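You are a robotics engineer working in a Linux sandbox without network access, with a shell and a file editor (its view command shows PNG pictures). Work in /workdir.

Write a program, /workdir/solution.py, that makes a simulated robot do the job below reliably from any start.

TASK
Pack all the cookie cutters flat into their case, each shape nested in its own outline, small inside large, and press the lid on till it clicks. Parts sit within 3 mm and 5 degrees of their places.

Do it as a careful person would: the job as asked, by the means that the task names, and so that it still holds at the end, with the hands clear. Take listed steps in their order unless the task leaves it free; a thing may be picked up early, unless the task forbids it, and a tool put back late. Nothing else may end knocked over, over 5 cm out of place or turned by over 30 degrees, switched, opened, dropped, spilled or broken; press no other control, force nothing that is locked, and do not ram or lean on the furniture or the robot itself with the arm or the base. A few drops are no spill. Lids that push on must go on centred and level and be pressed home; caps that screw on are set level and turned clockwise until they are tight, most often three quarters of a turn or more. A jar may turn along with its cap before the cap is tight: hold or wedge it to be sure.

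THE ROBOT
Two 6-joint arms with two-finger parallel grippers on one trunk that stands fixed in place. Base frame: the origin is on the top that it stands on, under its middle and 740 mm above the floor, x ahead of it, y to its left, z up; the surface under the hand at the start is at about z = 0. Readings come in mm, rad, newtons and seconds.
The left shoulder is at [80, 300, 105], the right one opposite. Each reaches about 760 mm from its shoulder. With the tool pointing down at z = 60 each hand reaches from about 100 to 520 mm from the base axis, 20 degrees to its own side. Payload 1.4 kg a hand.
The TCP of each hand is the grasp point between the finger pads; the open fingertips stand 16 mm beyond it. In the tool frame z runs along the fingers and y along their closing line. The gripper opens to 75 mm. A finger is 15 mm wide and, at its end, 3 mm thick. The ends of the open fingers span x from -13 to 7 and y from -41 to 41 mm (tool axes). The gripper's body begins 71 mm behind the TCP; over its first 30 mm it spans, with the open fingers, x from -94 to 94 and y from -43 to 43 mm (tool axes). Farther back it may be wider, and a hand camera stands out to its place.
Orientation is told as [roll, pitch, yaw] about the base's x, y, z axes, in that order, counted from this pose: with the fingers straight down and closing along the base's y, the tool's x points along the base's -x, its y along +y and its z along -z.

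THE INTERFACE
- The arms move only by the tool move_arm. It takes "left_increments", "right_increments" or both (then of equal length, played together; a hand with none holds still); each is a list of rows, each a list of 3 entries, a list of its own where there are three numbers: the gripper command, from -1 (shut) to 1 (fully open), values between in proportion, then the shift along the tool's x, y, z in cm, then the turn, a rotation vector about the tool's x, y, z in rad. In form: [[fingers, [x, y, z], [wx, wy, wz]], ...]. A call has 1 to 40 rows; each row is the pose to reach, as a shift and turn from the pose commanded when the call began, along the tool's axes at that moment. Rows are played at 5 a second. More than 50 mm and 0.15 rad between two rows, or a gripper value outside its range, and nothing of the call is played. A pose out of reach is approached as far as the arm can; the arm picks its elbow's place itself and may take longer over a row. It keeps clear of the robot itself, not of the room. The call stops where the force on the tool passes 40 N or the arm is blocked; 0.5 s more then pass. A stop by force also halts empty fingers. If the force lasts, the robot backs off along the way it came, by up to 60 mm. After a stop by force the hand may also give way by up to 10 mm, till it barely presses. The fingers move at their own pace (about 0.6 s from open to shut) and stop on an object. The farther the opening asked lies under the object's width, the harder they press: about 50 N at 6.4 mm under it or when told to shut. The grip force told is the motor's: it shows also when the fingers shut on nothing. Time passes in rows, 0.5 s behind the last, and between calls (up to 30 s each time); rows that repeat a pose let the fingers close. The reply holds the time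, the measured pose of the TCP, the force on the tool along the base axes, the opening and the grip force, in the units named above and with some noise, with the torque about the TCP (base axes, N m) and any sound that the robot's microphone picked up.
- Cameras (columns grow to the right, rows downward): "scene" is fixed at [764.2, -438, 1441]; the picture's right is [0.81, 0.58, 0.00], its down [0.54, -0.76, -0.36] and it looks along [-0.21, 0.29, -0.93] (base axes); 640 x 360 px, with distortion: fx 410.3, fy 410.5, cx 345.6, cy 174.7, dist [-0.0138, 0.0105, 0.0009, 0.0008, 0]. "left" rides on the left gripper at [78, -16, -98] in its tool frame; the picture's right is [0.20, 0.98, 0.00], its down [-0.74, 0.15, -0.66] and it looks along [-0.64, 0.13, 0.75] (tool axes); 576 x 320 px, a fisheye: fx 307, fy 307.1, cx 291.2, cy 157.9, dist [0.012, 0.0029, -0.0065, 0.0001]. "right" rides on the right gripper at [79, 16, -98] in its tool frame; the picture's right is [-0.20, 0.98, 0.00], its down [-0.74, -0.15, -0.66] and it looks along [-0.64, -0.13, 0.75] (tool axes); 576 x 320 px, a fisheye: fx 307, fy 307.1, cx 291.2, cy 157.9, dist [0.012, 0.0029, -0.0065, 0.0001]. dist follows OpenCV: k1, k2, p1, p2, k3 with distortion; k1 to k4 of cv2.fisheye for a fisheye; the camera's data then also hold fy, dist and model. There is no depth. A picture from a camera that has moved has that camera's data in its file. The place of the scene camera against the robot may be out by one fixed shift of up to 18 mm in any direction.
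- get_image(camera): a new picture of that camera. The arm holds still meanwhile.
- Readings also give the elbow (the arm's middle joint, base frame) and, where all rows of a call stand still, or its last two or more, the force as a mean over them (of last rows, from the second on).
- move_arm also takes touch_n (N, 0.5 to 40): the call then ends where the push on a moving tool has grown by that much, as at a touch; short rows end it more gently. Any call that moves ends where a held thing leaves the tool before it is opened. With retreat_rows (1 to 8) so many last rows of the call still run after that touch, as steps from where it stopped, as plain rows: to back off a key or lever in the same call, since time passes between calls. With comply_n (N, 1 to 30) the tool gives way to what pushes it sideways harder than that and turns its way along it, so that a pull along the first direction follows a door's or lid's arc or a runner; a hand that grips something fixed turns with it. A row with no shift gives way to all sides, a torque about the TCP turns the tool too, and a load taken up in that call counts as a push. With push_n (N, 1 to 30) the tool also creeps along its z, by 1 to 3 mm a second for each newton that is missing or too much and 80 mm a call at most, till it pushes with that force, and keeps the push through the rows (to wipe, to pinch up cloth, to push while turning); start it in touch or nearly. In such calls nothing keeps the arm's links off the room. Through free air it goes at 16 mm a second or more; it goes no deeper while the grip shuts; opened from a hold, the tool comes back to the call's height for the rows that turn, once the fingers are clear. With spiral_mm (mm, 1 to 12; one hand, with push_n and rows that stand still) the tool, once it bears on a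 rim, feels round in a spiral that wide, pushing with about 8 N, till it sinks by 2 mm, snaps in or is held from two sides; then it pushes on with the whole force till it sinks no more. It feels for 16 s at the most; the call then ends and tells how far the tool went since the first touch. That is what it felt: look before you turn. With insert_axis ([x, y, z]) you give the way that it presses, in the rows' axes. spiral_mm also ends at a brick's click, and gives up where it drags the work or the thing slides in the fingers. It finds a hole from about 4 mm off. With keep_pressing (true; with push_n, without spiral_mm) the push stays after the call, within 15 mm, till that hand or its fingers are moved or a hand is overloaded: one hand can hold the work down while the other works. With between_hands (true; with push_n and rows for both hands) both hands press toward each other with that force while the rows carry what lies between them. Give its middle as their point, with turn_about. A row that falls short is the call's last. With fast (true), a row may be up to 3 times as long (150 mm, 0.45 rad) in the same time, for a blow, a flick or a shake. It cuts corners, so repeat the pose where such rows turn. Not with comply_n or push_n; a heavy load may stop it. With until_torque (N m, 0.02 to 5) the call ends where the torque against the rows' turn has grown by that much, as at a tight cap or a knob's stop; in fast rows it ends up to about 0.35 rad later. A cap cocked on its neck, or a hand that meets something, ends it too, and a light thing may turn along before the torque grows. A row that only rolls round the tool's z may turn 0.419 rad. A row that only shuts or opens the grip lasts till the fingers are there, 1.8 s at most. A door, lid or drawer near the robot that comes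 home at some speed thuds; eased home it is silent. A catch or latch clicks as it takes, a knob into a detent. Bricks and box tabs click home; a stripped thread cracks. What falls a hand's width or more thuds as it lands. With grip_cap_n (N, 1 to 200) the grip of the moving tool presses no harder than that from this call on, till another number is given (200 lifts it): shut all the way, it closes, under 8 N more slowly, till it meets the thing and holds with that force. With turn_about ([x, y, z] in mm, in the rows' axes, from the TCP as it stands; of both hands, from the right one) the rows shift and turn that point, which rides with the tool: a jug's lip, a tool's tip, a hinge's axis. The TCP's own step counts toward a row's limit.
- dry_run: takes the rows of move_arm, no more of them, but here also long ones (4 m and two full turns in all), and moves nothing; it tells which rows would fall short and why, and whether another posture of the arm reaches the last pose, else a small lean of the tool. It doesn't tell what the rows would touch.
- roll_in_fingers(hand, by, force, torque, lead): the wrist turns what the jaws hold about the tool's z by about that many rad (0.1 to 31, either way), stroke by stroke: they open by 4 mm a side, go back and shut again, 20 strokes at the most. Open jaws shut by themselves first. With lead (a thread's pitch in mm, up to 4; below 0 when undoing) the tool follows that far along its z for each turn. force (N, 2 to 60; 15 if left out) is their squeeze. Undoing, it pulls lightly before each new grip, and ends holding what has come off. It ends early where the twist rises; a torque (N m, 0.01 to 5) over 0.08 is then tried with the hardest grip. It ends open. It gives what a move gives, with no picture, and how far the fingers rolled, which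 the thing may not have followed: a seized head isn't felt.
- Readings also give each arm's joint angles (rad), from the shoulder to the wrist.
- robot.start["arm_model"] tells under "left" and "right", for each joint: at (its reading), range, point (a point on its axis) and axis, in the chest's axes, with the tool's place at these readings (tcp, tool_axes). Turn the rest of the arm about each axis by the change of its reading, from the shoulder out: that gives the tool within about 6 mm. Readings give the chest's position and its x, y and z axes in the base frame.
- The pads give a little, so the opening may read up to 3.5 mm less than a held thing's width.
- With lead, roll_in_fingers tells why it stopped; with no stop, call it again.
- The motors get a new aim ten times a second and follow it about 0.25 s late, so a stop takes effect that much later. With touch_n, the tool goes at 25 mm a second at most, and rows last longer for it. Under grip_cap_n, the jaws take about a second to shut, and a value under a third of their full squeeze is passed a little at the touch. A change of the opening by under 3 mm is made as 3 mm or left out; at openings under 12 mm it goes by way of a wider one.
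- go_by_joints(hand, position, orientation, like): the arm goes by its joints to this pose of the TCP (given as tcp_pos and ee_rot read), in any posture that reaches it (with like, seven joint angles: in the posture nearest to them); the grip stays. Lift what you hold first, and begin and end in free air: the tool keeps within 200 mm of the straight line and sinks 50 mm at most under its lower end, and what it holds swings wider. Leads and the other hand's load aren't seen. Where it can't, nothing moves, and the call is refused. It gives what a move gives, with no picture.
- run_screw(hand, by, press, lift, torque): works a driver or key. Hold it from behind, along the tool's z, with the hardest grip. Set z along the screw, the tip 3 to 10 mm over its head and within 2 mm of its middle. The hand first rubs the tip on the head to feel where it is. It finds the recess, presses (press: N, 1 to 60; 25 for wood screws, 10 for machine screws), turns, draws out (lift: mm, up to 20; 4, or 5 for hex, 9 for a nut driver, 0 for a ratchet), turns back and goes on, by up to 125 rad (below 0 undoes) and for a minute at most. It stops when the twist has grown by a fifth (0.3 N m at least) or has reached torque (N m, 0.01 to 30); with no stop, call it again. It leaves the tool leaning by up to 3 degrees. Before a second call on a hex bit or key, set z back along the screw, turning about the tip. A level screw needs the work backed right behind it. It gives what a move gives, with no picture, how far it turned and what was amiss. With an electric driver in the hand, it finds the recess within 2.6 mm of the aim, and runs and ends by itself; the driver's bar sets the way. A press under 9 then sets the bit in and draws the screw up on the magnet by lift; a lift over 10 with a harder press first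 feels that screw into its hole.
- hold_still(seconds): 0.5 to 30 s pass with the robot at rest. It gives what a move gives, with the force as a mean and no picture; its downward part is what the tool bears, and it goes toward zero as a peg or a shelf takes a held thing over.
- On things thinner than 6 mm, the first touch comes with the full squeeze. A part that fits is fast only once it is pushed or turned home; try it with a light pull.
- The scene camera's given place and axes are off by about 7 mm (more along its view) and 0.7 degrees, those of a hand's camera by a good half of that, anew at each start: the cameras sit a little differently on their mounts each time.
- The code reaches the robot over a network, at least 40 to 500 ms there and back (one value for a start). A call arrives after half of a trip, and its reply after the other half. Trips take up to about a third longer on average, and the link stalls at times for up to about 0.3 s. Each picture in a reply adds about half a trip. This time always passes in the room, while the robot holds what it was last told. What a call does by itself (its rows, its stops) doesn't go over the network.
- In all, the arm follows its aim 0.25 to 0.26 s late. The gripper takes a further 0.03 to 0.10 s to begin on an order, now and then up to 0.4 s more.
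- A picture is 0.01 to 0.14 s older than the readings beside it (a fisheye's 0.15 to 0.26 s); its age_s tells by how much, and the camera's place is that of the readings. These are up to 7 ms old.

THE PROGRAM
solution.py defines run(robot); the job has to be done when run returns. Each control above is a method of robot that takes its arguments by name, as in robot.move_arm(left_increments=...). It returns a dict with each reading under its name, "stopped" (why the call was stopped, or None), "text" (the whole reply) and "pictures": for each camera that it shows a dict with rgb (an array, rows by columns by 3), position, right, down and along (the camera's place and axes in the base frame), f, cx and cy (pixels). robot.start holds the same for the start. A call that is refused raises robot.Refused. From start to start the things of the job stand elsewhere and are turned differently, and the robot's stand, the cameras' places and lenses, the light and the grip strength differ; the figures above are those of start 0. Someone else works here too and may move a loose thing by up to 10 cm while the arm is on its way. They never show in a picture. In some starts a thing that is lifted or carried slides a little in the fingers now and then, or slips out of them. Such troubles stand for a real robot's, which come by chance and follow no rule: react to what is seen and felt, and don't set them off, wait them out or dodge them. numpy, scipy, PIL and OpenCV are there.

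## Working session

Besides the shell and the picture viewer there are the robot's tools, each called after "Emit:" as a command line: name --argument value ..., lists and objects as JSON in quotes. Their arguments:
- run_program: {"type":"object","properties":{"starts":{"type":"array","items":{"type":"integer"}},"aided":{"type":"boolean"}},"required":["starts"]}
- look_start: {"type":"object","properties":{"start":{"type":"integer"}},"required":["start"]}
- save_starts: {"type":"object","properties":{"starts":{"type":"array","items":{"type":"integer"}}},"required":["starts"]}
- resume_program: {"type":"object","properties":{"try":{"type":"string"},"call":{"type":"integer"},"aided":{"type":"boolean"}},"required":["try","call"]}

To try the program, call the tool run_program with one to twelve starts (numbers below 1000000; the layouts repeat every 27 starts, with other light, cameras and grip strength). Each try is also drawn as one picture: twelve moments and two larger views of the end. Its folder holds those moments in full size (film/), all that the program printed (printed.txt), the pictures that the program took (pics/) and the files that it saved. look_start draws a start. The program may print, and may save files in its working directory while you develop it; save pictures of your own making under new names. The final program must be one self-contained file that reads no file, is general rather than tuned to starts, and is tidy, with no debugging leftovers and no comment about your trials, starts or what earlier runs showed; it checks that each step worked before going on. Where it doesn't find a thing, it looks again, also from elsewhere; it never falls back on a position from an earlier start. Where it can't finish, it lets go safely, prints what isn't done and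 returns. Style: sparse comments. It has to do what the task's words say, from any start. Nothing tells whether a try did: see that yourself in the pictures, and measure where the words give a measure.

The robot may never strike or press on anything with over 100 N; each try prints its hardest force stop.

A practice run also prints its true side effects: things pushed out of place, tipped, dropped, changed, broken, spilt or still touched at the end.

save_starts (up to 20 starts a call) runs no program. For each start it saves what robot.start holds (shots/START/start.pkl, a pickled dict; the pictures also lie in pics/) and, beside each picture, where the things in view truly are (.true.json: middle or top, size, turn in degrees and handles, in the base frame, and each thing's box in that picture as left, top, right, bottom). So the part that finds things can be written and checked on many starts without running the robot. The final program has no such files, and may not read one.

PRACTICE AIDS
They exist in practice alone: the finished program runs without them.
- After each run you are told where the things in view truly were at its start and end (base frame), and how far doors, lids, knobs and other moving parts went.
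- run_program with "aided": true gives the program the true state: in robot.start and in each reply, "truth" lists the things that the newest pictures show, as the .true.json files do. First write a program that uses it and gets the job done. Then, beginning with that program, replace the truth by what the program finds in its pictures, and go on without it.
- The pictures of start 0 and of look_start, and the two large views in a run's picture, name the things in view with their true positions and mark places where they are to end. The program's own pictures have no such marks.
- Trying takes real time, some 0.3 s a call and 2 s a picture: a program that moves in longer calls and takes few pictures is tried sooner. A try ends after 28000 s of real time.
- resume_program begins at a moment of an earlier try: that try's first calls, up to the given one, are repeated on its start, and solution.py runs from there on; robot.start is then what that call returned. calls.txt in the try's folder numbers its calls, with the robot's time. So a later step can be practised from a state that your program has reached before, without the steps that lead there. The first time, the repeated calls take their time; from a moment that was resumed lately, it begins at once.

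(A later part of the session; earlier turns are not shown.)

```bash
cd /workdir && cat src/75_pack.py src/80_lid.py src/90_run.py src/15_log.py
```

```text
class Packer(Worker):
    """Packs the cutters from the smallest on, each larger one lowered over those in its pocket."""

    def fit_packed(self, view, case, cutter, spread, reaches=(6, 4, 3, 2, 2)):
        others = [(c.body, case @ c.place) for c in self.table.nests[cutter.shape] if c is not cutter]
        return view.fit(cutter.body, case @ cutter.place, spread, reaches, others + self.load_in_view() + [(case_body(), case)])

    def see_inner(self, view, case, cutter):
        """Measures a packed cutter that the held one partly hides."""
        fit = self.fit_packed(view, case, cutter, (3, 3, .3, .008, .008, .08))
        steady = self.fit_packed(view, case, cutter, (.1, .1, .1, .002, .002, .002), (2, 2))
        log('  nest', cutter.level, fit.share, steady.share, fit.count, twist(inv(self.table.seat(cutter.shape)) @ inv(case) @ fit.place) * [1, 1, 1, 1e3, 1e3, 1e3], quiet=True)  #D
        if fit.good(min(max(steady.share + .17, .5), .75), 20):
            cutter.place = levelled(inv(case) @ fit.place, CASE_FLOOR)
        elif not steady.good(.25, 10):
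            raise Trouble(f'the {cutter} does not show in its pocket')

    def see_pocket(self, seat, over_nest):
        """Where the held cutter has to go: on its seat, or else round the one that stands there."""
        view, cutter, before = self.look(), self.held, self.table.case
        case = self.see_case(view)
        self.see_held(view, case)
        if case is None or gap(before, self.table.case)[0] > 20:
            raise Trouble('the case is not where it was')
        if over_nest:
            inner = self.table.nests[cutter.shape][-1]
            self.see_inner(view, case, inner)
            turn = wrap(yaw_of(inner.place) - yaw_of(seat), 2 * PI / SYMMETRY[cutter.shape])
            seat = flat(*inner.place[:2, 3], yaw_of(seat) + turn, CASE_FLOOR)
        goal = self.arm.camera() @ case @ seat
        if cutter.shape == 'round':
            goal = goal @ flat(0, 0, yaw_of(inv(goal) @ self.arm.tool() @ self.grasp))
        return goal

    def tolerance(self):
        return np.array([.55, .55, 1.6, .032, .032, 1 if self.held.shape == 'round' else .022])

    def line_up(self, seat, over_nest, height):
        """Holds the cutter that high right over its goal."""
        arm, tolerance = self.arm, self.tolerance()
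        threaded = bool(self.table.nests[self.held.shape]) and not over_nest
        for attempt in range(8):
            goal = raised(self.see_pocket(seat, over_nest), height)
            miss = arm.miss(self.grasp, goal)
            log('line up', height, miss * [1, 1, 1, 1e3, 1e3, 1e3], norm(miss / tolerance))  #D
            if norm(miss / tolerance / [1, 1, 1, 2, 2, 1]) < 1.2 + .15 * attempt:
                return goal
            if self.plan.rate(goal @ inv(self.grasp), arm.width, [self.held.shape], 0) == np.inf:
                raise Trouble(f'the {self.held} sits too badly in the fingers')
            if not threaded and (norm(miss[:2]) > 5 or miss[2] > 8 or norm(miss[3:]) > .08):
                self.move([arm.angles(raised(goal, 6) @ inv(self.grasp))], step=8)
            arm.trim(self.grasp, goal, tolerance, 4 + int(max(miss[2], 0) / 6))
        raise Trouble(f'the {self.held} could not be lined up')

    def pass_rim(self, seat, over_nest, rim):
        """Lowers the held cutter past a rim of that height."""
        arm, tolerance = self.arm, self.tolerance() * [.9, .9, .75, 1.7, 1.7, 1.4]
        for _ in range(4):
            goal = raised(self.line_up(seat, over_nest, rim + 3.5), -7.5)
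            arm.edge_toward(self.grasp, goal, tolerance, 8)
            if arm.miss(self.grasp, goal)[2] > 1.8:
                arm.trim(self.grasp, goal, tolerance, 2)
            miss = arm.miss(self.grasp, self.see_pocket(seat, over_nest))
            log('passed', rim, miss * [1, 1, 1, 1e3, 1e3, 1e3])  #D
            if miss[2] + 20 * norm(miss[3:5]) < rim - .5 and norm(miss[:2]) < 1.8:
                return
        raise Trouble(f'the {self.held} does not go in')

    def insert(self):
        """Sets the held cutter into its pocket. False if this grip does not allow it."""
        arm, plan, table, cutter = self.arm, self.plan, self.table, self.held
        if arm is not self.main or not table.due(cutter) or tilt_of(self.grasp @ DOWN) > .5 or arm.width < 15:
            return False
        seats = [table.seat(cutter.shape, k) for k in range(SYMMETRY[cutter.shape])]
        costs = [plan.rate(table.case @ seat @ inv(self.grasp), arm.width + 14, [cutter.shape]) for seat in seats]
        seat = seats[np.argmin(costs)]
        if min(costs) == np.inf or not self.go_to_first([raised(table.case @ seat, HEIGHT + 13) @ inv(self.grasp)]):
            return False
        if table.nests[cutter.shape]:
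            self.pass_rim(seat, True, HEIGHT)
        try:
            self.pass_rim(seat, False, CASE_RIDGE - CASE_FLOOR)
        except Trouble as trouble:
            log('low trouble', trouble)  #D
            miss = arm.miss(self.grasp, table.case @ seat)
            if arm.width < self.held_width - 12 or norm(miss[:2]) > 3 or miss[2] > 12:
                raise
        cutter.place = levelled(inv(table.case) @ arm.tool() @ self.grasp, CASE_FLOOR)
        table.nests[cutter.shape].append(cutter)
        self.let_go()
        self.check_nest(cutter.shape, at_hand=True)
        return True

    def off_seat(self, cutter):
        """The cutter's distance and turn from its seat, as a share of what is allowed."""
        off = inv(self.table.seat(cutter.shape)) @ cutter.place
        turn = wrap(yaw_of(off), 2 * PI / SYMMETRY[cutter.shape]) * (cutter.shape != 'round')
        return max(norm(off[:3, 3]) / 3, abs(turn) / np.radians(5), tilt_of(off) / np.radians(5))

    def measure_nest(self, view, case, nest):
        """How far each cutter of a nest is off its seat; nan for those that do not show."""
        outer, off = nest[-1], np.full(len(nest), np.nan)
        lying, free = (self.fit_packed(view, case, outer, spread) for spread in ((3, 3, .4, .008, .008, .08), (4, 4, 4, .1, .1, .1)))
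        log('CHECK', str(outer), lying.share, free.share, twist(inv(case @ self.table.seat(outer.shape)) @ lying.place)[:2], twist(inv(case @ self.table.seat(outer.shape)) @ free.place)[:5] * [1, 1, 1, 1e3, 1e3])  #D
        if lying.good(max(.62, free.share - .12)):
            outer.place = levelled(inv(case) @ lying.place, CASE_FLOOR)
            off[-1] = self.off_seat(outer)
        elif free.good(.75):
            outer.place = inv(case) @ free.place
            off[-1] = max(self.off_seat(outer), .76)
        for k, cutter in enumerate(nest[:-1]):
            fit = self.fit_packed(view, case, cutter, (1.5, 1.5, .3, .008, .008, .03), (3, 2, 2))
            if fit.good(.6, 20):
                cutter.place = levelled(inv(case) @ fit.place, CASE_FLOOR)
                off[k] = self.off_seat(cutter)
        log('  inner', off * 3)  #D
        return off

    def check_nest(self, shape, at_hand=False):
        """Looks at a nest, from more sides if in doubt. Cutters that sit badly count as loose again."""
        table = self.table
        nest = table.nests[shape]
        votes = np.zeros(len(nest))
        for attempt in range(-at_hand, 4):
            view = self.go_and_look(apply(table.case @ table.seat(shape), HEIGHT * UP), attempt) if attempt >= 0 else self.look()
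            case = self.see_case(view)
            if case is None:
                self.find_case()
                continue
            off = self.measure_nest(view, case, nest)
            if off[-1] < .75 and not (off[:-1] > .8).any():
                return
            votes += off > .75
            if votes.max() >= 3:
                break
        first = np.argmax(votes >= 2) if votes.max() >= 2 else len(nest) - 1
        bad = nest[first]
        while len(nest) > first:
            table.add(nest[-1], table.case @ nest.pop().place)
        raise Trouble(f'the {bad} is not on its seat')

    def find_cutter(self, spot):
        """Looks for the cutter that the table has at a spot."""
        near = spot.place[:2, 3]
        for attempt in range(3):
            cutter = self.spot_cutter(self.go_and_look(np.r_[near, HEIGHT / 2], attempt), spot.level, near, 40 + 40 * attempt)
            if cutter:
                return cutter
        self.table.remove(spot)
        self.table.empty_spots.append(spot)
        raise Trouble(f'the {spot} is not where it seemed to be')

    def search(self, level):
        """Looks all over the table for a cutter, first where the scene picture does not show it bare."""
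        table = self.table
        unknown = cv2.blur(np.float32(table.top.top & ~table.top.bare), (61, 61))
        targets = [xy for xy in GRID[::58, ::58].reshape(-1, 2)
                   if table.top.overhang[cell(xy)] < 30 and self.plan.polar(xy)[1] < 780]
        for xy in [table.case[:2, 3]] + sorted(targets, key=lambda xy: -unknown[cell(xy)]):
            view = self.go_and_look(np.r_[xy, HEIGHT / 2], len(self.plan.shunned), heights=(150, 200))
            self.spot_cutter(view, level, xy, 130)
            self.survey()
            spots = [c for c in table.loose if c.level == level]
            if spots:
                return spots
        table.empty_spots.clear()
        raise Trouble(f'a {SIZES[level]} cutter was not found')

    def take(self, spot):
        cutter, plan = spot if spot.shape else self.find_cutter(spot), self.plan
        return (self.pick(cutter, plan.picks(cutter, cutter.place), self.see_again)
                or self.pick(cutter, plan.pinches(cutter), self.see_again))

    def fetch(self, level):
        """Takes a cutter of that size or one that is in its way, with the other arm if need be."""
        table = self.table
        spots = [c for c in table.loose if c.level == level] or self.search(level)
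        cutter = min(spots, key=lambda c: abs(self.plan.polar(c.place[:2, 3])[1] - 330) - 1000 * bool(c.shape)
                     - 2000 * table.covers(c.place[:2, 3]))
        cutter = cutter if cutter.shape else self.find_cutter(cutter)
        if self.take(cutter):
            return
        near = [c for c in table.loose if c is not cutter and gap(c.place, cutter.place)[0] < c.radius + cutter.radius + 25]
        if any(self.take(other) for other in sorted(near, key=lambda c: c.level)):
            return
        if self.nearer_to_idle(cutter):
            self.change_arms()
            if self.take(cutter):
                return
        trouble, cutter.shape = Trouble(f'there is no clear way to the {cutter}'), None
        raise trouble

    def stow(self):
        """Packs the held cutter, or else stands it aside for a better grip."""
        cutter, plan = self.held, self.plan
        self.attempts += 1
        if self.attempts > 1:
            self.find_case()
        if self.attempts > 3 or not self.insert():
            self.set_aside(lambda place: any(grip.cost < 50 for grip in plan.picks(cutter, place)))
            if self.attempts > 1 and self.table.nests[cutter.shape]:
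                self.check_nest(cutter.shape)
        self.survey()

    def pack_next(self):
        """Packs one more cutter. True once all are in and have been looked over."""
        if self.held is None:
            if self.arm is not self.main:
                self.change_arms()
            levels = [level for level in range(4) if self.table.missing(level)]
            if not levels:
                for shape in POCKETS:
                    self.check_nest(shape)
                return True
            self.fetch(max(levels))
        self.stow()
        return False

    def pack(self):
        if not any(self.persist(self.pack_next, 10) for _ in range(45)):
            raise Trouble('the cutters did not all go in')


class Closer(Packer):
    """Fetches the lid and presses it on."""

    def __init__(self, robot):
        super().__init__(robot)
        self.clicked = False

    def see_lid(self, lid, view=None, wide=False):
        view, back = view or self.look(), inv(self.arm.camera())
        start, others = back @ lid.place, [(case_body(), back @ self.table.case)] if lid.place[2, 3] < 8 else []
        fit = view.fit(lid.body, start, (15, 15, 4, .03, .03, .1), ROUGH, others)
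        for height, lean in ((0, .08), (17, .2), (CASE_RIM, .2)):
            if fit.good(.7, 50) and not (wide and height == 0):
                break
            starts = [view.slide(lid.body, back @ levelled(lid.place, height) @ flat(0, 0, turn), 60)
                      for turn in np.arange(-5, 6) * .14]
            fit = max([view.fit(lid.body, T, (25, 25, 15, lean, lean, .1), ROUGH, others * (height == 0)) for T in starts] + [fit],
                      key=lambda f: f.count)
        log('lid', fit.share, fit.count, twist(inv(start) @ fit.place) * [1, 1, 1, 1e3, 1e3, 1e3])  #D
        if not fit.good(.55, 50):
            self.table.trust['lid'] = .35
            raise Trouble('the lid is not where it was')
        place = self.arm.camera() @ fit.place
        if tilt_of(place) < .08 and (place[2, 3] < 10 or gap(place, self.table.case)[0] > 200):
            self.arm.learn('thing', fit, wide)
            place = self.arm.camera() @ fit.place
            place = levelled(place, np.clip(place[2, 3], -3, 3))
        self.table.add(lid, place)

    def find_lid(self):
        table = self.table
        for attempt in range(4):
            if table.lid is not None:
                lid = Lid(table.lid)
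                try:
                    self.see_lid(lid, self.go_and_look(apply(lid.place, LID_TOP * UP), attempt, heights=(110, 150, 200)), True)
                    return lid
                except Trouble as trouble:
                    print(f'Looking again: {trouble}.')
            self.stand_back(attempt)
        raise Trouble('the lid was not found')

    def draw_in(self, lid):
        """Pinches the rim of a far lid's knob and slides the lid nearer. False if this arm cannot."""
        arm, plan, home = self.arm, self.plan, self.main.chain.base[:2]
        grip = self.reach(lid, (g for g in plan.knob_pinches(lid.place)[:8] if plan.lane(lid.place, g, home)), self.see_lid)
        if grip is None:
            return False
        lane = plan.lane(lid.place, grip, home)
        if lane:
            self.shut(lid, grip, 12.)
            arm.follow([arm.angles(T) for T in lane], step=16, free=False)
            self.table.lid = levelled(arm.tool() @ grip.shut)
            log('dragged', self.table.lid[:2, 3], arm.width, arm.tool()[2, 3] - lane[-1][2, 3])  #D
        self.back_off(grip)
        self.climb()
        return True

    def fetch_lid(self):
        """Ends with the lid held by an upright hand."""
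        for _ in range(8):
            if self.held is not None:
                if self.attempts < 3 and tilt_of(self.grasp @ DOWN) < .36:
                    return
                self.set_aside(lambda place: any(tilt_of(g.open @ DOWN) < .2 for g in self.plan.knob_grips(place)[:1]))
            if self.arm is not self.main:
                self.change_arms()
            lid = self.find_lid()
            if self.pick(lid, self.plan.knob_grips(lid.place), self.see_lid) or self.draw_in(lid):
                continue
            if self.nearer_to_idle(lid):
                self.change_arms()
                lid = self.find_lid()
                if self.draw_in(lid):
                    continue
            raise Trouble('the lid is out of reach')
        raise Trouble('the lid could not be brought near')

    def sight_case(self, seat):
        """The held lid hides the case, so this looks at it from either side."""
        arm, plan = self.arm, self.plan
        arm.loosen()
        over, seen = raised(seat, 16) @ inv(self.grasp), 0
        for side in (1, -1):
            shifts = [np.r_[distance * unit_at(side * angle), 0] for distance in (190, 160, 220) for angle in (1.4, 1.1, 1.7, .7)]
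            poses = [pose(levelled(over @ DOWN)[:3, :3] @ (shift * [-1, 1, 1])) @ over for shift in shifts]
            if self.go_to_first([T for T in poses if plan.rate(T, arm.width) < 4]):
                view = self.look()
                self.see_held(view)
                seen += self.see_case(view, wide=True) is not None
        if not seen:
            raise Trouble('the case is not where it was')

    def seat_lid(self, corner):
        """Hooks a lowered corner of the lid over the case, draws it against the walls and levels the lid."""
        arm, plan, table = self.arm, self.plan, self.table
        turns = [flat(0, 0, k * PI / 2, CASE_RIM) for k in range(4)]
        turn = min(turns, key=lambda T: plan.rate(table.case @ T @ inv(self.grasp), arm.width))
        self.sight_case(table.case @ turn)
        seat, way = table.case @ turn, np.r_[unit_at(PI / 4 + corner * PI / 2), 0]

        def lid_at(out, height, lean):
            return seat @ pose(out * way + height * UP, lean * np.cross(UP, way))

        if not self.go_to_first([lid_at(9, 20, .06) @ inv(self.grasp)]):
            raise Trouble('there is no clear way to the case')
        self.see_held(self.look())
        self.move([arm.angles(lid_at(9, 6, .06) @ inv(self.grasp))], step=8)
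        tolerance = np.array([1.2, 1.2, 1, .012, .012, .006])
        for goal in (lid_at(9, 1.5, .06), lid_at(2, 1.5, .06)):
            arm.trim(self.grasp, goal, tolerance)
            log('seat', arm.miss(self.grasp, goal) * [1, 1, 1, 1e3, 1e3, 1e3])  #D
        for goal in (lid_at(-4, 1, .06), lid_at(-4, -3, .03), lid_at(-2, -8, 0)):
            self.move([arm.angles(goal @ inv(self.grasp))], step=4, free=False)
            log('seat', arm.miss(self.grasp, seat) * [1, 1, 1, 1e3, 1e3, 1e3])  #D
        return seat

    def press_lid(self, seat):
        """Settles the lid with a wiggle, then presses harder and harder till it clicks."""
        arm = self.arm

        def press(q, force, step):
            order = arm.pressed(q, force)
            arm.play(arm.spaced([arm.aim, order], step, False) + [order])
            log('press', force, arm.miss(self.grasp, seat) * [1, 1, 1, 1e3, 1e3, 1e3], arm.reply[arm.side + '_force'], arm.heard)  #D
            self.clicked = 'snap' in arm.heard or 'click' in arm.heard

        arm.heard, rest = '', arm.angles(raised(seat, -8) @ inv(self.grasp))
        for turn in (0, .03, -.03, 0):
            press(rest + [0, 0, 0, 0, 0, turn], 5, 6)
        seated, rest = arm.miss(self.grasp, seat)[2] < -6.5, arm.q
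        for force in (14, 20, 26, 32, 38, 46, 56):
            if seated and not self.clicked and arm.width > 20:
                press(rest, force, 9)
        arm.play(arm.spaced([arm.aim, arm.q], 14, False))
        if not self.clicked:
            raise Trouble('the lid did not click' if seated else 'the lid did not settle on the case')

    def close(self):
        if not self.clicked:
            self.fetch_lid()
            self.attempts += 1
            self.press_lid(self.seat_lid(len(self.plan.shunned)))
        if self.held is not None:
            self.let_go(50)
        self.climb()
        lid = Lid(raised(self.table.case, CASE_RIM - 11))
        self.see_lid(lid, self.go_and_look(apply(lid.place, LID_TOP * UP), len(self.plan.shunned), heights=(150, 200)))
        log('END', twist(inv(self.table.case) @ lid.place))  #D
        if gap(lid.place, self.table.case)[0] > 45 or tilt_of(lid.place) > .06:
            raise Trouble('the lid does not lie level on the case')


def run(robot):
    job = Closer(robot)
    try:
        job.persist(job.prepare, 3)
        job.pack()
        job.persist(job.close, 12)
        print('The cutters are packed and the lid has clicked shut.')
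    except Trouble as trouble:
        job.let_go_safely()
        left = [f'{SIZES[level]} {shape}' for level in range(4) for shape in job.table.missing(level)]
        print(f'Not done, as {trouble}. Not packed: {", ".join(left) or "none"}.',
              'The lid has clicked.' if job.clicked else 'The lid is not on.')
np.set_printoptions(precision=1, suppress=True, linewidth=200)  #D
LINES = []  #D
def log(*a, quiet=False): LINES.append(' '.join(f'{x:.2f}' if isinstance(x, (float, np.floating)) else str(x) for x in a))  #D
```

```bash
cd /workdir && cat src/60_table.py src/62_plan.py
```

```text
# ---------------------------------------------------------------- the scene picture

CELL = 3.
GRID = np.stack(np.meshgrid(np.arange(-420, 1020, CELL), np.arange(-900, 900, CELL), indexing='ij'), -1)


def disc(size):
    return cv2.getStructuringElement(cv2.MORPH_ELLIPSE, (int(size / CELL) | 1,) * 2)


def morph(mask, operation, size):
    return cv2.morphologyEx(mask.astype(np.uint8), operation, disc(size)) > 0


def ring_mean(image, inner, outer):
    span = np.arange(-(outer // CELL), outer // CELL + 1) * CELL
    radius = np.hypot(span, span[:, None])
    kernel = ((radius >= inner) & (radius <= outer)).astype(np.float32)
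    return cv2.filter2D(image.astype(np.float32), -1, kernel / kernel.sum())


def blobs(mask):
    count, labels = cv2.connectedComponents(mask.astype(np.uint8))
    return [labels == k for k in range(1, count)]


def cell(xy):
    return tuple(np.moveaxis(np.clip((xy - GRID[0, 0]) / CELL + .5, 0, np.array(GRID.shape[:2]) - 1).astype(int), -1, 0))


class TopView:
    """The scene picture seen from straight above, sorted by colour against the table's own."""

    def __init__(self, view, balls):
        X = apply(inv(view.told), np.dstack([GRID, GRID[..., 0] * 0 + HEIGHT / 2]))
        uv = view.pixel(X)
        shown = view.inside(uv) & (X[..., 2] > 0)
        logs = np.log(cv2.remap(view.rgb, uv.astype(np.float32), None, cv2.INTER_LINEAR) + 10)
        tones = np.dstack([logs[..., 0] - logs[..., 1], logs[..., 1], logs[..., 2] - logs[..., 1]])
        front = shown & (np.abs(GRID - [330, 0]) < [270, 420]).all(-1)
        front &= tones @ [2, 0, 1] < np.percentile(tones[front] @ [2, 0, 1], 55)
        tones -= np.median(tones[front], axis=0)
        plain = shown & (np.abs(tones[..., 0]) < .11) & (np.abs(tones[..., 2]) < .15)
        main = morph(morph(plain & (tones[..., 0] < .085), cv2.MORPH_OPEN, 30), cv2.MORPH_CLOSE, 110)
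        hull = cv2.convexHull(cv2.findNonZero(np.uint8(max(blobs(main), key=np.sum))))
        self.top = cv2.fillConvexPoly(np.zeros(main.shape, np.uint8), hull, 1) > 0
        weight = (plain & self.top).astype(np.float32)[..., None] + 1e-4
        tones -= cv2.blur(tones * weight, (51, 51)) / cv2.blur(weight, (51, 51))[..., None]
        red, light, blue = np.moveaxis(tones * shown[..., None], -1, 0)
        self.bare = shown & self.top & (np.abs(red) < .08) & (np.abs(blue) < .1) & (np.abs(light + .1) < .3)
        self.light = light
        outside = cv2.distanceTransform(np.uint8(~self.top), cv2.DIST_L2, 3) * CELL
        self.overhang = outside * np.where(shown, 1, .3)
        self.inks = {'red': ramp(red, .15, .35) * ramp(blue, -.12, 0) * ramp(red - blue, .05, .15),
                     'yellow': ramp(-blue, .08, .25) * ramp(red, .03, .12),
                     'blue': ramp(blue, .12, .3) * ramp(-red, -.15, -.05),
                     'white': ramp(light + red, .08, .25) * ramp(red, .02, .07) * ramp(blue, -.1, -.02)}
        self.hidden = np.zeros(main.shape, np.uint8)
        eye = view.told[:3, 3]
        for x, y, z, radius in balls:
            scale = eye[2] / (eye[2] - z)
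            at = (eye[:2] + ([x, y] - eye[:2]) * scale - GRID[0, 0]) / CELL
            cv2.circle(self.hidden, (int(at[1]), int(at[0])), int((radius * scale + 10) / CELL), 1, -1)
        self.hidden = (self.hidden > 0) | ~shown
        self.lid = self.find_square(ramp(red, .3, .5), LID_HALF)
        self.case = self.find_square(ramp(light + 2 * red, .12, .3) * ramp(-red, -.55, -.4), CASE_HALF)

    def find_square(self, ink, half):
        """The pose of the square of that size that the ink fills best, and how well it does."""
        ink = np.where(self.hidden, .3, ink * self.top).astype(np.float32)
        span = np.arange(-54, 55) * CELL
        local, best = np.stack(np.meshgrid(span, span, indexing='ij'), -1), (None, 0.)
        for yaw in np.arange(0, PI / 2, PI / 48):
            size = np.abs(local @ flat(0, 0, yaw)[:2, :2]).max(-1) - half
            inside, outside = size < 0, (size >= 0) & (size < 18)
            score = cv2.filter2D(ink, -1, np.float32(inside / inside.sum() - .6 * outside / outside.sum()))
            if score.max() > best[1]:
                best = flat(*GRID.reshape(-1, 2)[score.argmax()], yaw), score.max()
        return best

    def cutters(self, covered):
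        """Level and place of each coloured ring outside the covered area."""
        free = morph(self.top, cv2.MORPH_ERODE, 50) & ~covered & ~self.hidden
        around, found = ring_mean(self.bare, 40, 52), []
        for level, colour in enumerate(COLOURS):
            ink = self.inks[colour] * ~covered
            score = ring_mean(ink, 0, 36 - 4 * level) - ring_mean(ink, 42 - 4 * level, 54 - 4 * level)
            score = cv2.GaussianBlur(score, (0, 0), 2)
            ok = free & (score > .13) & (score == cv2.dilate(score, disc(80))) & (around > .3)
            if colour == 'white':
                ok &= (around > .6) & (ring_mean(self.light, 14, 21) > ring_mean(self.light, 0, 8) + .1)
            found += [(level, xy) for xy in GRID[ok] if all(norm(xy - other) > 40 for _, other in found)]
        return found


def footprint(place, half):
    return np.abs((GRID - place[:2, 3]) @ place[:2, :2]).max(-1) < half


# ---------------------------------------------------------------- what stands where

POLE = np.array([[15 - .28 * z, 0, z, 42 if z < 50 else 31] for z in range(0, 900, 20)])
PAD = pose((-2, 0, 12))
GRIP_HEIGHT = 14.


def hand_pose(x, y, z, yaw, tilt, roll=0.):
    """The tool with the middle of its pads at x, y, z, its fingers leaning toward the yaw."""
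    return flat(x, y, yaw, z) @ pose(turn=(0, -tilt, 0)) @ flat(0, 0, roll) @ DOWN @ inv(PAD)


@functools.lru_cache(None)
def spans(shape, level):
    """Where the pads can go on a cutter's outside, closing along y, and the width there."""
    P = outline_of(shape, level)
    P = (P + np.linspace(0, 1, 40)[:, None, None] * (np.roll(P, -1, 0) - P)).reshape(-1, 2)
    middle, first, count = {'star': (0, 0, 10), 'heart': (-2.55, PI / 4, 4),
                            'round': (0, 0, 24), 'square': (0, 0, 4)}[shape]
    found = []
    for yaw in first + np.arange(count) * 2 * PI / count:
        T = flat(0, middle, yaw)
        x, y = ((P - T[:2, 3]) @ T[:2, :2]).T
        y = y[np.abs(x) < 7.5]
        found.append((T @ flat(0, (y.max() + y.min()) / 2), y.max() - y.min()))
    return found


@functools.lru_cache(None)
def hand_points(side, width):
    """Points on the hand in the tool's frame, each with the room that it wants."""
    rows = []
    for z in (16, 11, 6, 0, -7, -15, -26, -38, -50, -64):
        back, front, thick = (np.interp(-z, -FINGER[:, 0], FINGER[:, k]) for k in (1, 2, 3))
        rows += [(x, way * (width / 2 + y), z, 2.5 + max(-z, 0) / 16)
                 for x in np.linspace(back, front, 3 + (z < -20) * 2) for y in (0, thick + .8) for way in (-1, 1)]
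    rows += [(x, y, z, 6) for x in np.linspace(-94, 15, 7) for y in np.linspace(-43, 43, 5) for z in (-71, -101)
             if abs(y) > 40 or x in (-94, 15)]
    aside = 17.5 if side == 'right' else -17.5
    return np.array(rows + [(86, aside, -107, 23), (55, aside / 2, -115, 18), (-44, 0, -130, 45), (-44, 0, -166, 45)])


class Grip:
    """A way to take a thing: its pose in the tool's frame before and after the fingers shut."""

    def __init__(self, cost, before, width, opening, after=None, run_up=0., slack=1.):
        self.cost, self.width, self.opening, self.slack = cost, width, min(opening, 75.), slack
        self.open, self.shut, self.back = before, before if after is None else after, pose((0, 0, -run_up))


def best_first(grips):
    return sorted((grip for grip in grips if grip.cost < np.inf), key=lambda grip: grip.cost)[:30]


class Cutter:
    """A cutter; its shape is known once a hand's camera has seen it."""

    def __init__(self, level, place, shape=None):
        self.level, self.place, self.shape = level, place, shape

    @property
    def body(self):
        return cutter_body(self.shape, self.level)

    @property
    def outline(self):
        return outline_of(self.shape, self.level)

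    @property
    def radius(self):
        return norm(self.outline).max() if self.shape else 39 - 4.5 * self.level

    def __str__(self):
        return f'{SIZES[self.level]} {self.shape or COLOURS[self.level]} cutter'


class Lid:
    shape, radius = 'lid', LID_HALF * 2 ** .5
    outline = np.vstack([square(LID_HALF) + s * (np.roll(square(LID_HALF), 1, 0) - square(LID_HALF)) for s in np.arange(8) / 8])

    def __init__(self, place):
        self.place, self.body = place, lid_body()

    def __str__(self):
        return 'lid'


class Table:
    """The things on the table. Packed cutters are told in the case's frame, from the innermost on."""

    def __init__(self):
        self.case = self.lid = self.top = None
        self.loose, self.nests = [], {shape: [] for shape in POCKETS}
        self.shifts, self.trust, self.empty_spots = [], {'case': .35, 'lid': .35}, []

    def shift(self):
        """What is to be added to places in the scene picture."""
        return np.median(self.shifts, axis=0) if self.shifts else np.zeros(2)

    def covers(self, xy, margin=0.):
        covered = np.zeros(xy.shape[:-1], bool)
        for place, half in ((self.lid, LID_HALF), (self.case, CASE_HALF)):
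            if place is not None:
                covered |= np.abs((xy - place[:2, 3]) @ place[:2, :2]).max(-1) < half + margin
        return covered

    def update(self, top):
        """Takes in a scene picture; what it hides stays as it was."""
        self.top, shift = top, self.shift()
        for name, (place, share) in (('lid', top.lid), ('case', top.case)):
            known = getattr(self, name)
            if share > self.trust[name]:
                self.trust[name], place = min(share, .68), flat(*shift) @ place
                if known is None:
                    setattr(self, name, place)
                elif norm((place - known)[:2, 3]) > 28:
                    log('scene moves', name, share, place[:2, 3], known[:2, 3])  #D
                    setattr(self, name, flat(*place[:2, 3], yaw_of(known) + wrap(yaw_of(place) - yaw_of(known), PI / 2)))
        spots = [(level, xy + shift) for level, xy in top.cutters(self.covers(GRID + shift, 12))]
        empty, kept = morph(top.bare, cv2.MORPH_ERODE, 30) & ~top.hidden, []
        for cutter in self.loose:
            at = cutter.place[:2, 3]
            same = [spot for spot in spots if spot[0] == cutter.level and norm(spot[1] - at) < 32]
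            if same and not cutter.shape:
                cutter.place = flat(*same[0][1])
            spots = [spot for spot in spots if all(spot is not other for other in same)]
            if same or not empty[cell(at - shift)]:
                kept.append(cutter)
        self.loose = kept + [Cutter(level, flat(*xy)) for level, xy in spots
                             if not any(c.level == level and norm(c.place[:2, 3] - xy) < 25 for c in self.empty_spots)]

    def add(self, thing, place):
        thing.place = place
        if thing.shape == 'lid':
            self.lid = place
        else:
            self.loose.append(thing)

    def remove(self, thing):
        if thing.shape == 'lid':
            self.lid = None
        else:
            self.loose.remove(thing)

    def missing(self, level):
        """The shapes of that size that are still to be packed."""
        return [shape for shape, nest in self.nests.items()
                if (level < 3 or shape == 'round') and all(cutter.level != level for cutter in nest)]

    def due(self, cutter):
        """Whether all the smaller ones of its shape are packed."""
        return all(cutter.shape not in self.missing(level) for level in range(cutter.level + 1, 4))

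    def seat(self, shape, turns=0):
        return flat(*POCKETS[shape], turns * 2 * PI / SYMMETRY[shape], CASE_FLOOR)

    def under(self, cutter, place):
        """The cutter and what it surrounds at that place."""
        inside = [c for c in self.loose if c.level > cutter.level and norm((c.place - place)[:2, 3]) < 8]
        in_pocket = norm((place - self.case @ self.seat(cutter.shape))[:2, 3]) < 8
        return [cutter] + inside + [cutter.shape] * int(in_pocket)

    def room(self, X, skip=()):
        """How far points stay from the table and from the things on it."""
        z = X[:, 2]
        discs = [(*c.place[:2, 3], c.radius, c.place[2, 3] + HEIGHT) for c in self.loose if c not in skip]
        discs += [(*(self.case @ nest[-1].place)[:2, 3], nest[-1].radius, CASE_FLOOR + HEIGHT)
                  for shape, nest in self.nests.items() if nest and shape not in skip]
        room = z + 1000 * ('table' in skip)
        if 'case' not in skip:
            out = np.abs(apply(inv(self.case), X)[:, :2]).max(1) - CASE_HALF
            room = np.min([room, np.maximum(np.abs(out + 1.5) - 1.5, z - CASE_RIM), np.maximum(out, z - CASE_RIDGE + 2)], 0)
        if self.lid is not None and 'lid' not in skip:
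            out = np.abs(apply(inv(self.lid), X)[:, :2]).max(1) - LID_HALF
            room = np.minimum(room, np.maximum(out, z - self.lid[2, 3] - LID_TOP))
            if 'knob' not in skip:
                discs.append((*self.lid[:2, 3], KNOB_RADIUS, self.lid[2, 3] + KNOB_TOP))
        if discs:
            x, y, radius, top = np.array(discs).T
            room = np.minimum(room, np.maximum(np.hypot(X[:, :1] - x, X[:, 1:2] - y) - radius, X[:, 2:] - top).min(1))
        return room


class Planner:
    """Rates poses of the working arm and finds ways between them."""

    TRAVEL_HEIGHT = 52.

    def __init__(self, arm, idle, table):
        self.arm, self.idle, self.table = arm, idle, table
        self.shunned = []
        self.carry()

    def carry(self, grasp=np.eye(4), outline=np.zeros((0, 2))):
        self.load = np.c_[apply(grasp, np.c_[outline, outline[:, 0] * 0]), outline[:, 0] * 0 + 5]

    def polar(self, xy):
        d = xy - self.arm.chain.base[:2]
        return np.arctan2(d[1], d[0]), norm(d)

    def points(self, T, width):
        P = np.vstack([hand_points(self.arm.side, round(width)), self.load])
        return apply(T, P[:, :3]), P[:, 3]

    def clear_of_robot(self, q, X, want):
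        """How far the arm stays from the pole, the other arm and its own foot."""
        tall = np.vstack([POLE, self.idle.balls(self.idle.q)])
        P = np.vstack([np.c_[X, want][want > 4], self.arm.balls(q).reshape(7, 7, 4)[:, 2:4].reshape(-1, 4)])
        tall = tall[norm(tall[:, :3] - X[0]) < 480]
        room = (norm(P[:, None, :3] - tall[:, :3]) - P[:, 3:] - tall[:, 3]).min(initial=99)
        off = X - self.arm.chain.base * [1, 1, 0]
        column = np.maximum(norm(off[:, :2]) - 45, X[:, 2] - 150)
        plate = np.maximum((np.abs(off[:, :2]) - [36, 100]).max(1), X[:, 2] - 20)
        return min(room, (np.minimum(column, plate) - want).min())

    def rate(self, T, width, skip=(), least=.04):
        """The cost of a pose of the tool: infinite where it is out of reach or the hand would touch something."""
        margin = self.arm.margin(T)
        if margin < least:
            return np.inf
        q, (X, want) = self.arm.angles(T), self.points(T, width)
        hand = slice(len(X) - len(self.load))
        room = min((self.table.room(X[hand], skip) - want[hand]).min(), self.clear_of_robot(q, X, want))
        if room < 0:
            return np.inf
        stretch = ramp(FOREARM_BEND - q[2], -.7, -.2)
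        failures = sum(norm(T[:3, 3] - S[:3, 3]) < 25 and gap(T, S)[1] < .35 for S in self.shunned)
        return 2 * ramp(-margin, -.25, 0) ** 2 + 3 * stretch ** 2 + 2 / (1 + room) + self.overhang(X) / 20 + 2 * failures

    def overhang(self, X):
        """How far points stand out beyond the table's edge, where there may be a wall."""
        return self.table.top.overhang[cell(X[:, :2] - self.table.shift())].max()

    def lifted(self, q, rise):
        """Straight up. A stretched elbow stays as it is, and the hand leans a little instead."""
        chain, goal = self.arm.chain, raised(self.arm.tool(q), rise)
        if q[2] > FOREARM_BEND + .9:
            up = self.arm.angles(goal)
            if chain.margin(up) > .03:
                return up
        up = q.copy()
        for _ in range(2):
            miss = (inv(self.arm.tool(up)) @ goal)[:3, 3]
            up[[1, 3]] += np.linalg.lstsq(chain.jacobian(up)[:3, [1, 3]], miss, rcond=None)[0]
            up[3] = min(up[3], chain.high[3] - .02)
        return up

    def lowest(self, q):
        X, want = self.points(self.arm.tool(q), self.arm.width)
        return (X[:, 2] - np.maximum(want - 6, 0)).min()

    def climb(self, q):
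        rise = self.TRAVEL_HEIGHT - self.lowest(q)
        return [q] + [self.lifted(q, h) for h in np.linspace(0, rise, int(rise / 12) + 2)[1:]] if rise > 2 else [q]

    def across(self, stops):
        """Joint angles that pass through the stops and stay level between them."""
        for a, b in zip(stops, stops[1:]):
            low = self.lowest(a), self.lowest(b)
            for s in np.linspace(0, 1, int(np.abs(b - a).max() / .1) + 2)[1:]:
                q = a + s * (b - a)
                yield self.lifted(q, low[0] + s * (low[1] - low[0]) - self.lowest(q)) if s < 1 else q

    def routes(self, start, goal):
        """Clear ways up, across and down; those that keep over the table come first."""
        up, down, spare = self.climb(start), self.climb(goal)[::-1], []
        allowed = 10 + max(self.overhang(self.points(self.arm.tool(q), 75)[0]) for q in (start, goal))
        for between in itertools.chain([[]], self.detours(up[-1], down[0])):
            path, overhang = [], 0
            for q in self.across([up[-1]] + between + [down[0]]):
                X, want = self.points(self.arm.tool(q), 75)
                path.append(q)
                overhang = max(overhang, self.overhang(X))
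                if self.arm.chain.margin(q) < 0 or self.clear_of_robot(q, X, want) < 0:
                    break
            else:
                if overhang < allowed:
                    yield up[1:] + path + down[1:]
                else:
                    spare.append((overhang, up[1:] + path + down[1:]))
        yield from (path for _, path in sorted(spare, key=lambda way: way[0]))

    def detours(self, a, b):
        """Stops for ways that keep nearer to the arm's foot or farther from it. A lid goes edge first, and tilted."""
        base, rolls, tilts = self.arm.chain.base[:2], (0, 1.5, -1.5), (0,)
        if len(self.load) == len(Lid.outline):
            x, y = (self.load[1] - self.load[0])[:2]
            rolls, tilts = wrap(np.arctan2(y, x), PI / 2) + np.array([0, 1, -1]) * PI / 2, (0, .3, .55)
        for tilt, z, radius, roll in itertools.product(tilts, (85, 130, 180, 250), (240, 160, 145, 130, 330), rolls):
            stops = [self.arm.angles(hand_pose(*base + radius * unit_at(q[0]), z, q[0], tilt, roll)) for q in (a, b)]
            if self.arm.chain.margin(stops[0]) > 0 and self.lowest(stops[0]) > self.TRAVEL_HEIGHT - 8:
                yield stops

    def viewpoints(self, target, rolls=(0, .8, -.8, 1.6, -1.6), heights=(70, 105, 150, 200)):
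        """Poses from which the camera has a point in open view, the better ones first."""
        swing, found = self.polar(target[:2])[0], []
        for roll, tilt, z, gaze in itertools.product(rolls, (0, .25, .5, -.3), heights, (.47, .62)):
            T = hand_pose(0, 0, z, swing + roll, tilt)
            eye, ray = apply(T, self.arm.seat[:3, 3]), T[:3, :3] @ [-np.sin(gaze), 0, np.cos(gaze)]
            distance = (target[2] - eye[2]) / ray[2]
            T[:2, 3] += (target - eye - distance * ray)[:2]
            found.append((distance / 100 + 2 * max(gaze + tilt - .5, 0) + .4 * abs(roll) + abs(tilt), T))
        found = [(cost + self.rate(T, 75), T) for cost, T in found]
        return [T for cost, T in sorted(found, key=lambda f: f[0]) if cost < np.inf]

    def grasps(self, cutter, place, skip, tilts):
        """The cost of each grip of a cutter that stands at a place, at each tilt of the hand."""
        return np.array([[self.rate(place @ T @ hand_pose(0, 0, GRIP_HEIGHT, 0, tilt), min(width + 14, 75), skip)
                          for tilt in tilts] for T, width in spans(cutter.shape, cutter.level)])

    def picks(self, cutter, place):
        """Grips across a cutter, the best first. Those that do not suit its pocket cost over 50."""
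        tilts = np.array([-.6, -.45, -.3, -.15, 0, .15, .3, .42, .54, .64, .72, .79])
        seat = self.table.case @ self.table.seat(cutter.shape)
        pick = self.grasps(cutter, place, self.table.under(cutter, place), tilts) + 2 * np.abs(tilts)
        put = self.grasps(cutter, seat, self.table.under(cutter, seat), tilts)
        put += np.where(np.abs(tilts + .02) < .45, 3 * np.abs(tilts + .1), np.inf)
        kinds = len(put) // SYMMETRY[cutter.shape]
        cost = pick + np.minimum([put[k % kinds::kinds].min(0) for k in range(len(put))], 50)
        found = []
        for k, j in np.argwhere(np.isfinite(cost)):
            T, width = spans(cutter.shape, cutter.level)[k]
            found.append(Grip(cost[k, j], inv(T @ hand_pose(0, 0, GRIP_HEIGHT, 0, tilts[j])), width, width + 16))
        return best_first(found)

    def hopeful(self, place):
        """Far things get the benefit of the doubt until they are seen from close by."""
        swing, reach = self.polar(place[:2, 3])
        return pose(np.r_[-7 * ramp(reach, 700, 760) * unit_at(swing), max(-place[2, 3], 0)]) @ place

    def pinches(self, cutter):
        """Grips on one wall: from above, or for a far cutter with one finger over the other, which tips it up."""
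        P, found, opening = cutter.outline, [], 21.
        place = self.hopeful(cutter.place)
        swing, skip = self.polar(place[:2, 3])[0], self.table.under(cutter, place)
        for a, b in zip(P, np.roll(P, -1, 0)):
            wall = flat(*(a + b) / 2, np.arctan2(*(b - a)[::-1]) + PI / 2)
            for side in (-1, 1):
                T = wall @ hand_pose(1, 0, GRIP_HEIGHT + 2, side * PI / 2, 0)
                found.append(Grip(self.rate(place @ T, 14, skip) - (place @ T)[2, 3] / 10, inv(T), WALL, 14))
            if abs(wrap(yaw_of(place @ wall) - swing)) > .9:
                continue
            for tilt, side, roll in itertools.product(np.arange(.5, 1.2, .05), (-1, 1), (0, .25)):
                T = pose(turn=(0, -tilt, 0)) @ DOWN @ flat(0, 0, side * (PI / 2 - roll))
                tips = apply(T, [(-1, way * opening / 2, 16) for way in (-1, 1)])
                T = wall @ pose((1.5, 0, 5.5 + 5 * roll) - tips[tips[:, 2].argmin()]) @ T
                cost = self.rate(place @ T, opening, skip) + 8 * tilt + 4 * roll
                shut = inv(wall @ pose((1, 0, HEIGHT + 3)) @ DOWN @ flat(0, 0, side * PI / 2))
                found.append(Grip(cost, inv(T), WALL, opening, shut, 14.))
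        return best_first(found)

    def knob_grips(self, place):
        swing, found = self.polar(place[:2, 3])[0] - yaw_of(place), []
        for roll, tilt in itertools.product(np.arange(-5, 6) * .3, (0, .15, .3, .42, .52, .62, .72, .8)):
            T = hand_pose(0, 0, KNOB_FOOT + 3, swing + roll, tilt) @ pose((0, 0, 8 - 4 * tilt))
            cost = self.rate(place @ T, 60, ['knob'], .07) + 4 * tilt + .3 * abs(roll)
            found.append(Grip(cost, inv(T), 2 * KNOB_RADIUS, 60))
        return best_first(found)

    def knob_pinches(self, place):
        """Grips on the rim of a far knob, with one finger over it and the other under it, up against the stem."""
        swing, found = self.polar(place[:2, 3])[0] - yaw_of(place), []
        for tilt, side, turn, short in itertools.product((1.28, 1.32), (-1, 1), (0, .12, .24), (3, 7, 11)):
            T = (flat(0, 0, swing - side * turn) @ pose((-short, 0, KNOB_FOOT + 4), (0, -tilt, 0))
                 @ DOWN @ flat(0, 0, side * PI / 2, -16))
            cost = self.rate(self.hopeful(place) @ T, 26, ['lid'], .025) + tilt + turn + short / 2
            found.append(Grip(cost, inv(T), 15, 26, run_up=32., slack=2.5))
        return best_first(found)

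    def lane(self, place, grip, home):
        """Poses of the tool that slide the pinched lid toward home, or None."""
        base, (swing, reach), found = self.arm.chain.base[:2], self.polar(place[:2, 3]), []
        outline = np.c_[Lid.outline, np.zeros(len(Lid.outline))]
        least = min(self.table.room(apply(place, outline), ['lid', 'table']).min() - 2, 14)
        allowed = self.overhang(apply(place, outline)) + 5
        for turn, radius in itertools.product(np.arange(-15, 16) * .06, np.arange(reach - 30, 450, -25)):
            places = [flat(*base + (reach + s * s * (radius - reach)) * unit_at(swing + s * turn), yaw_of(place) + s * turn)
                      for s in np.linspace(0, 1, 15)[1:]]
            swept, left = np.vstack([apply(T, outline) for T in places]), norm(places[-1][:2, 3] - home)
            room = self.table.room(swept, ['lid', 'table']).min()
            if room > least and self.overhang(swept) < allowed and left < norm(place[:2, 3] - home) - 20:
                found.append((60 / max(room, 5) + abs(turn) + max(left, 490) / 25 + 3 * (left > 630), places))
        for _, places in sorted(found, key=lambda f: f[0]):
            poses = [T @ inv(grip.shut) for T in places]
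            if all(self.rate(T, grip.width, ['lid'], 0) < np.inf for T in poses):
                return poses
        return None
```

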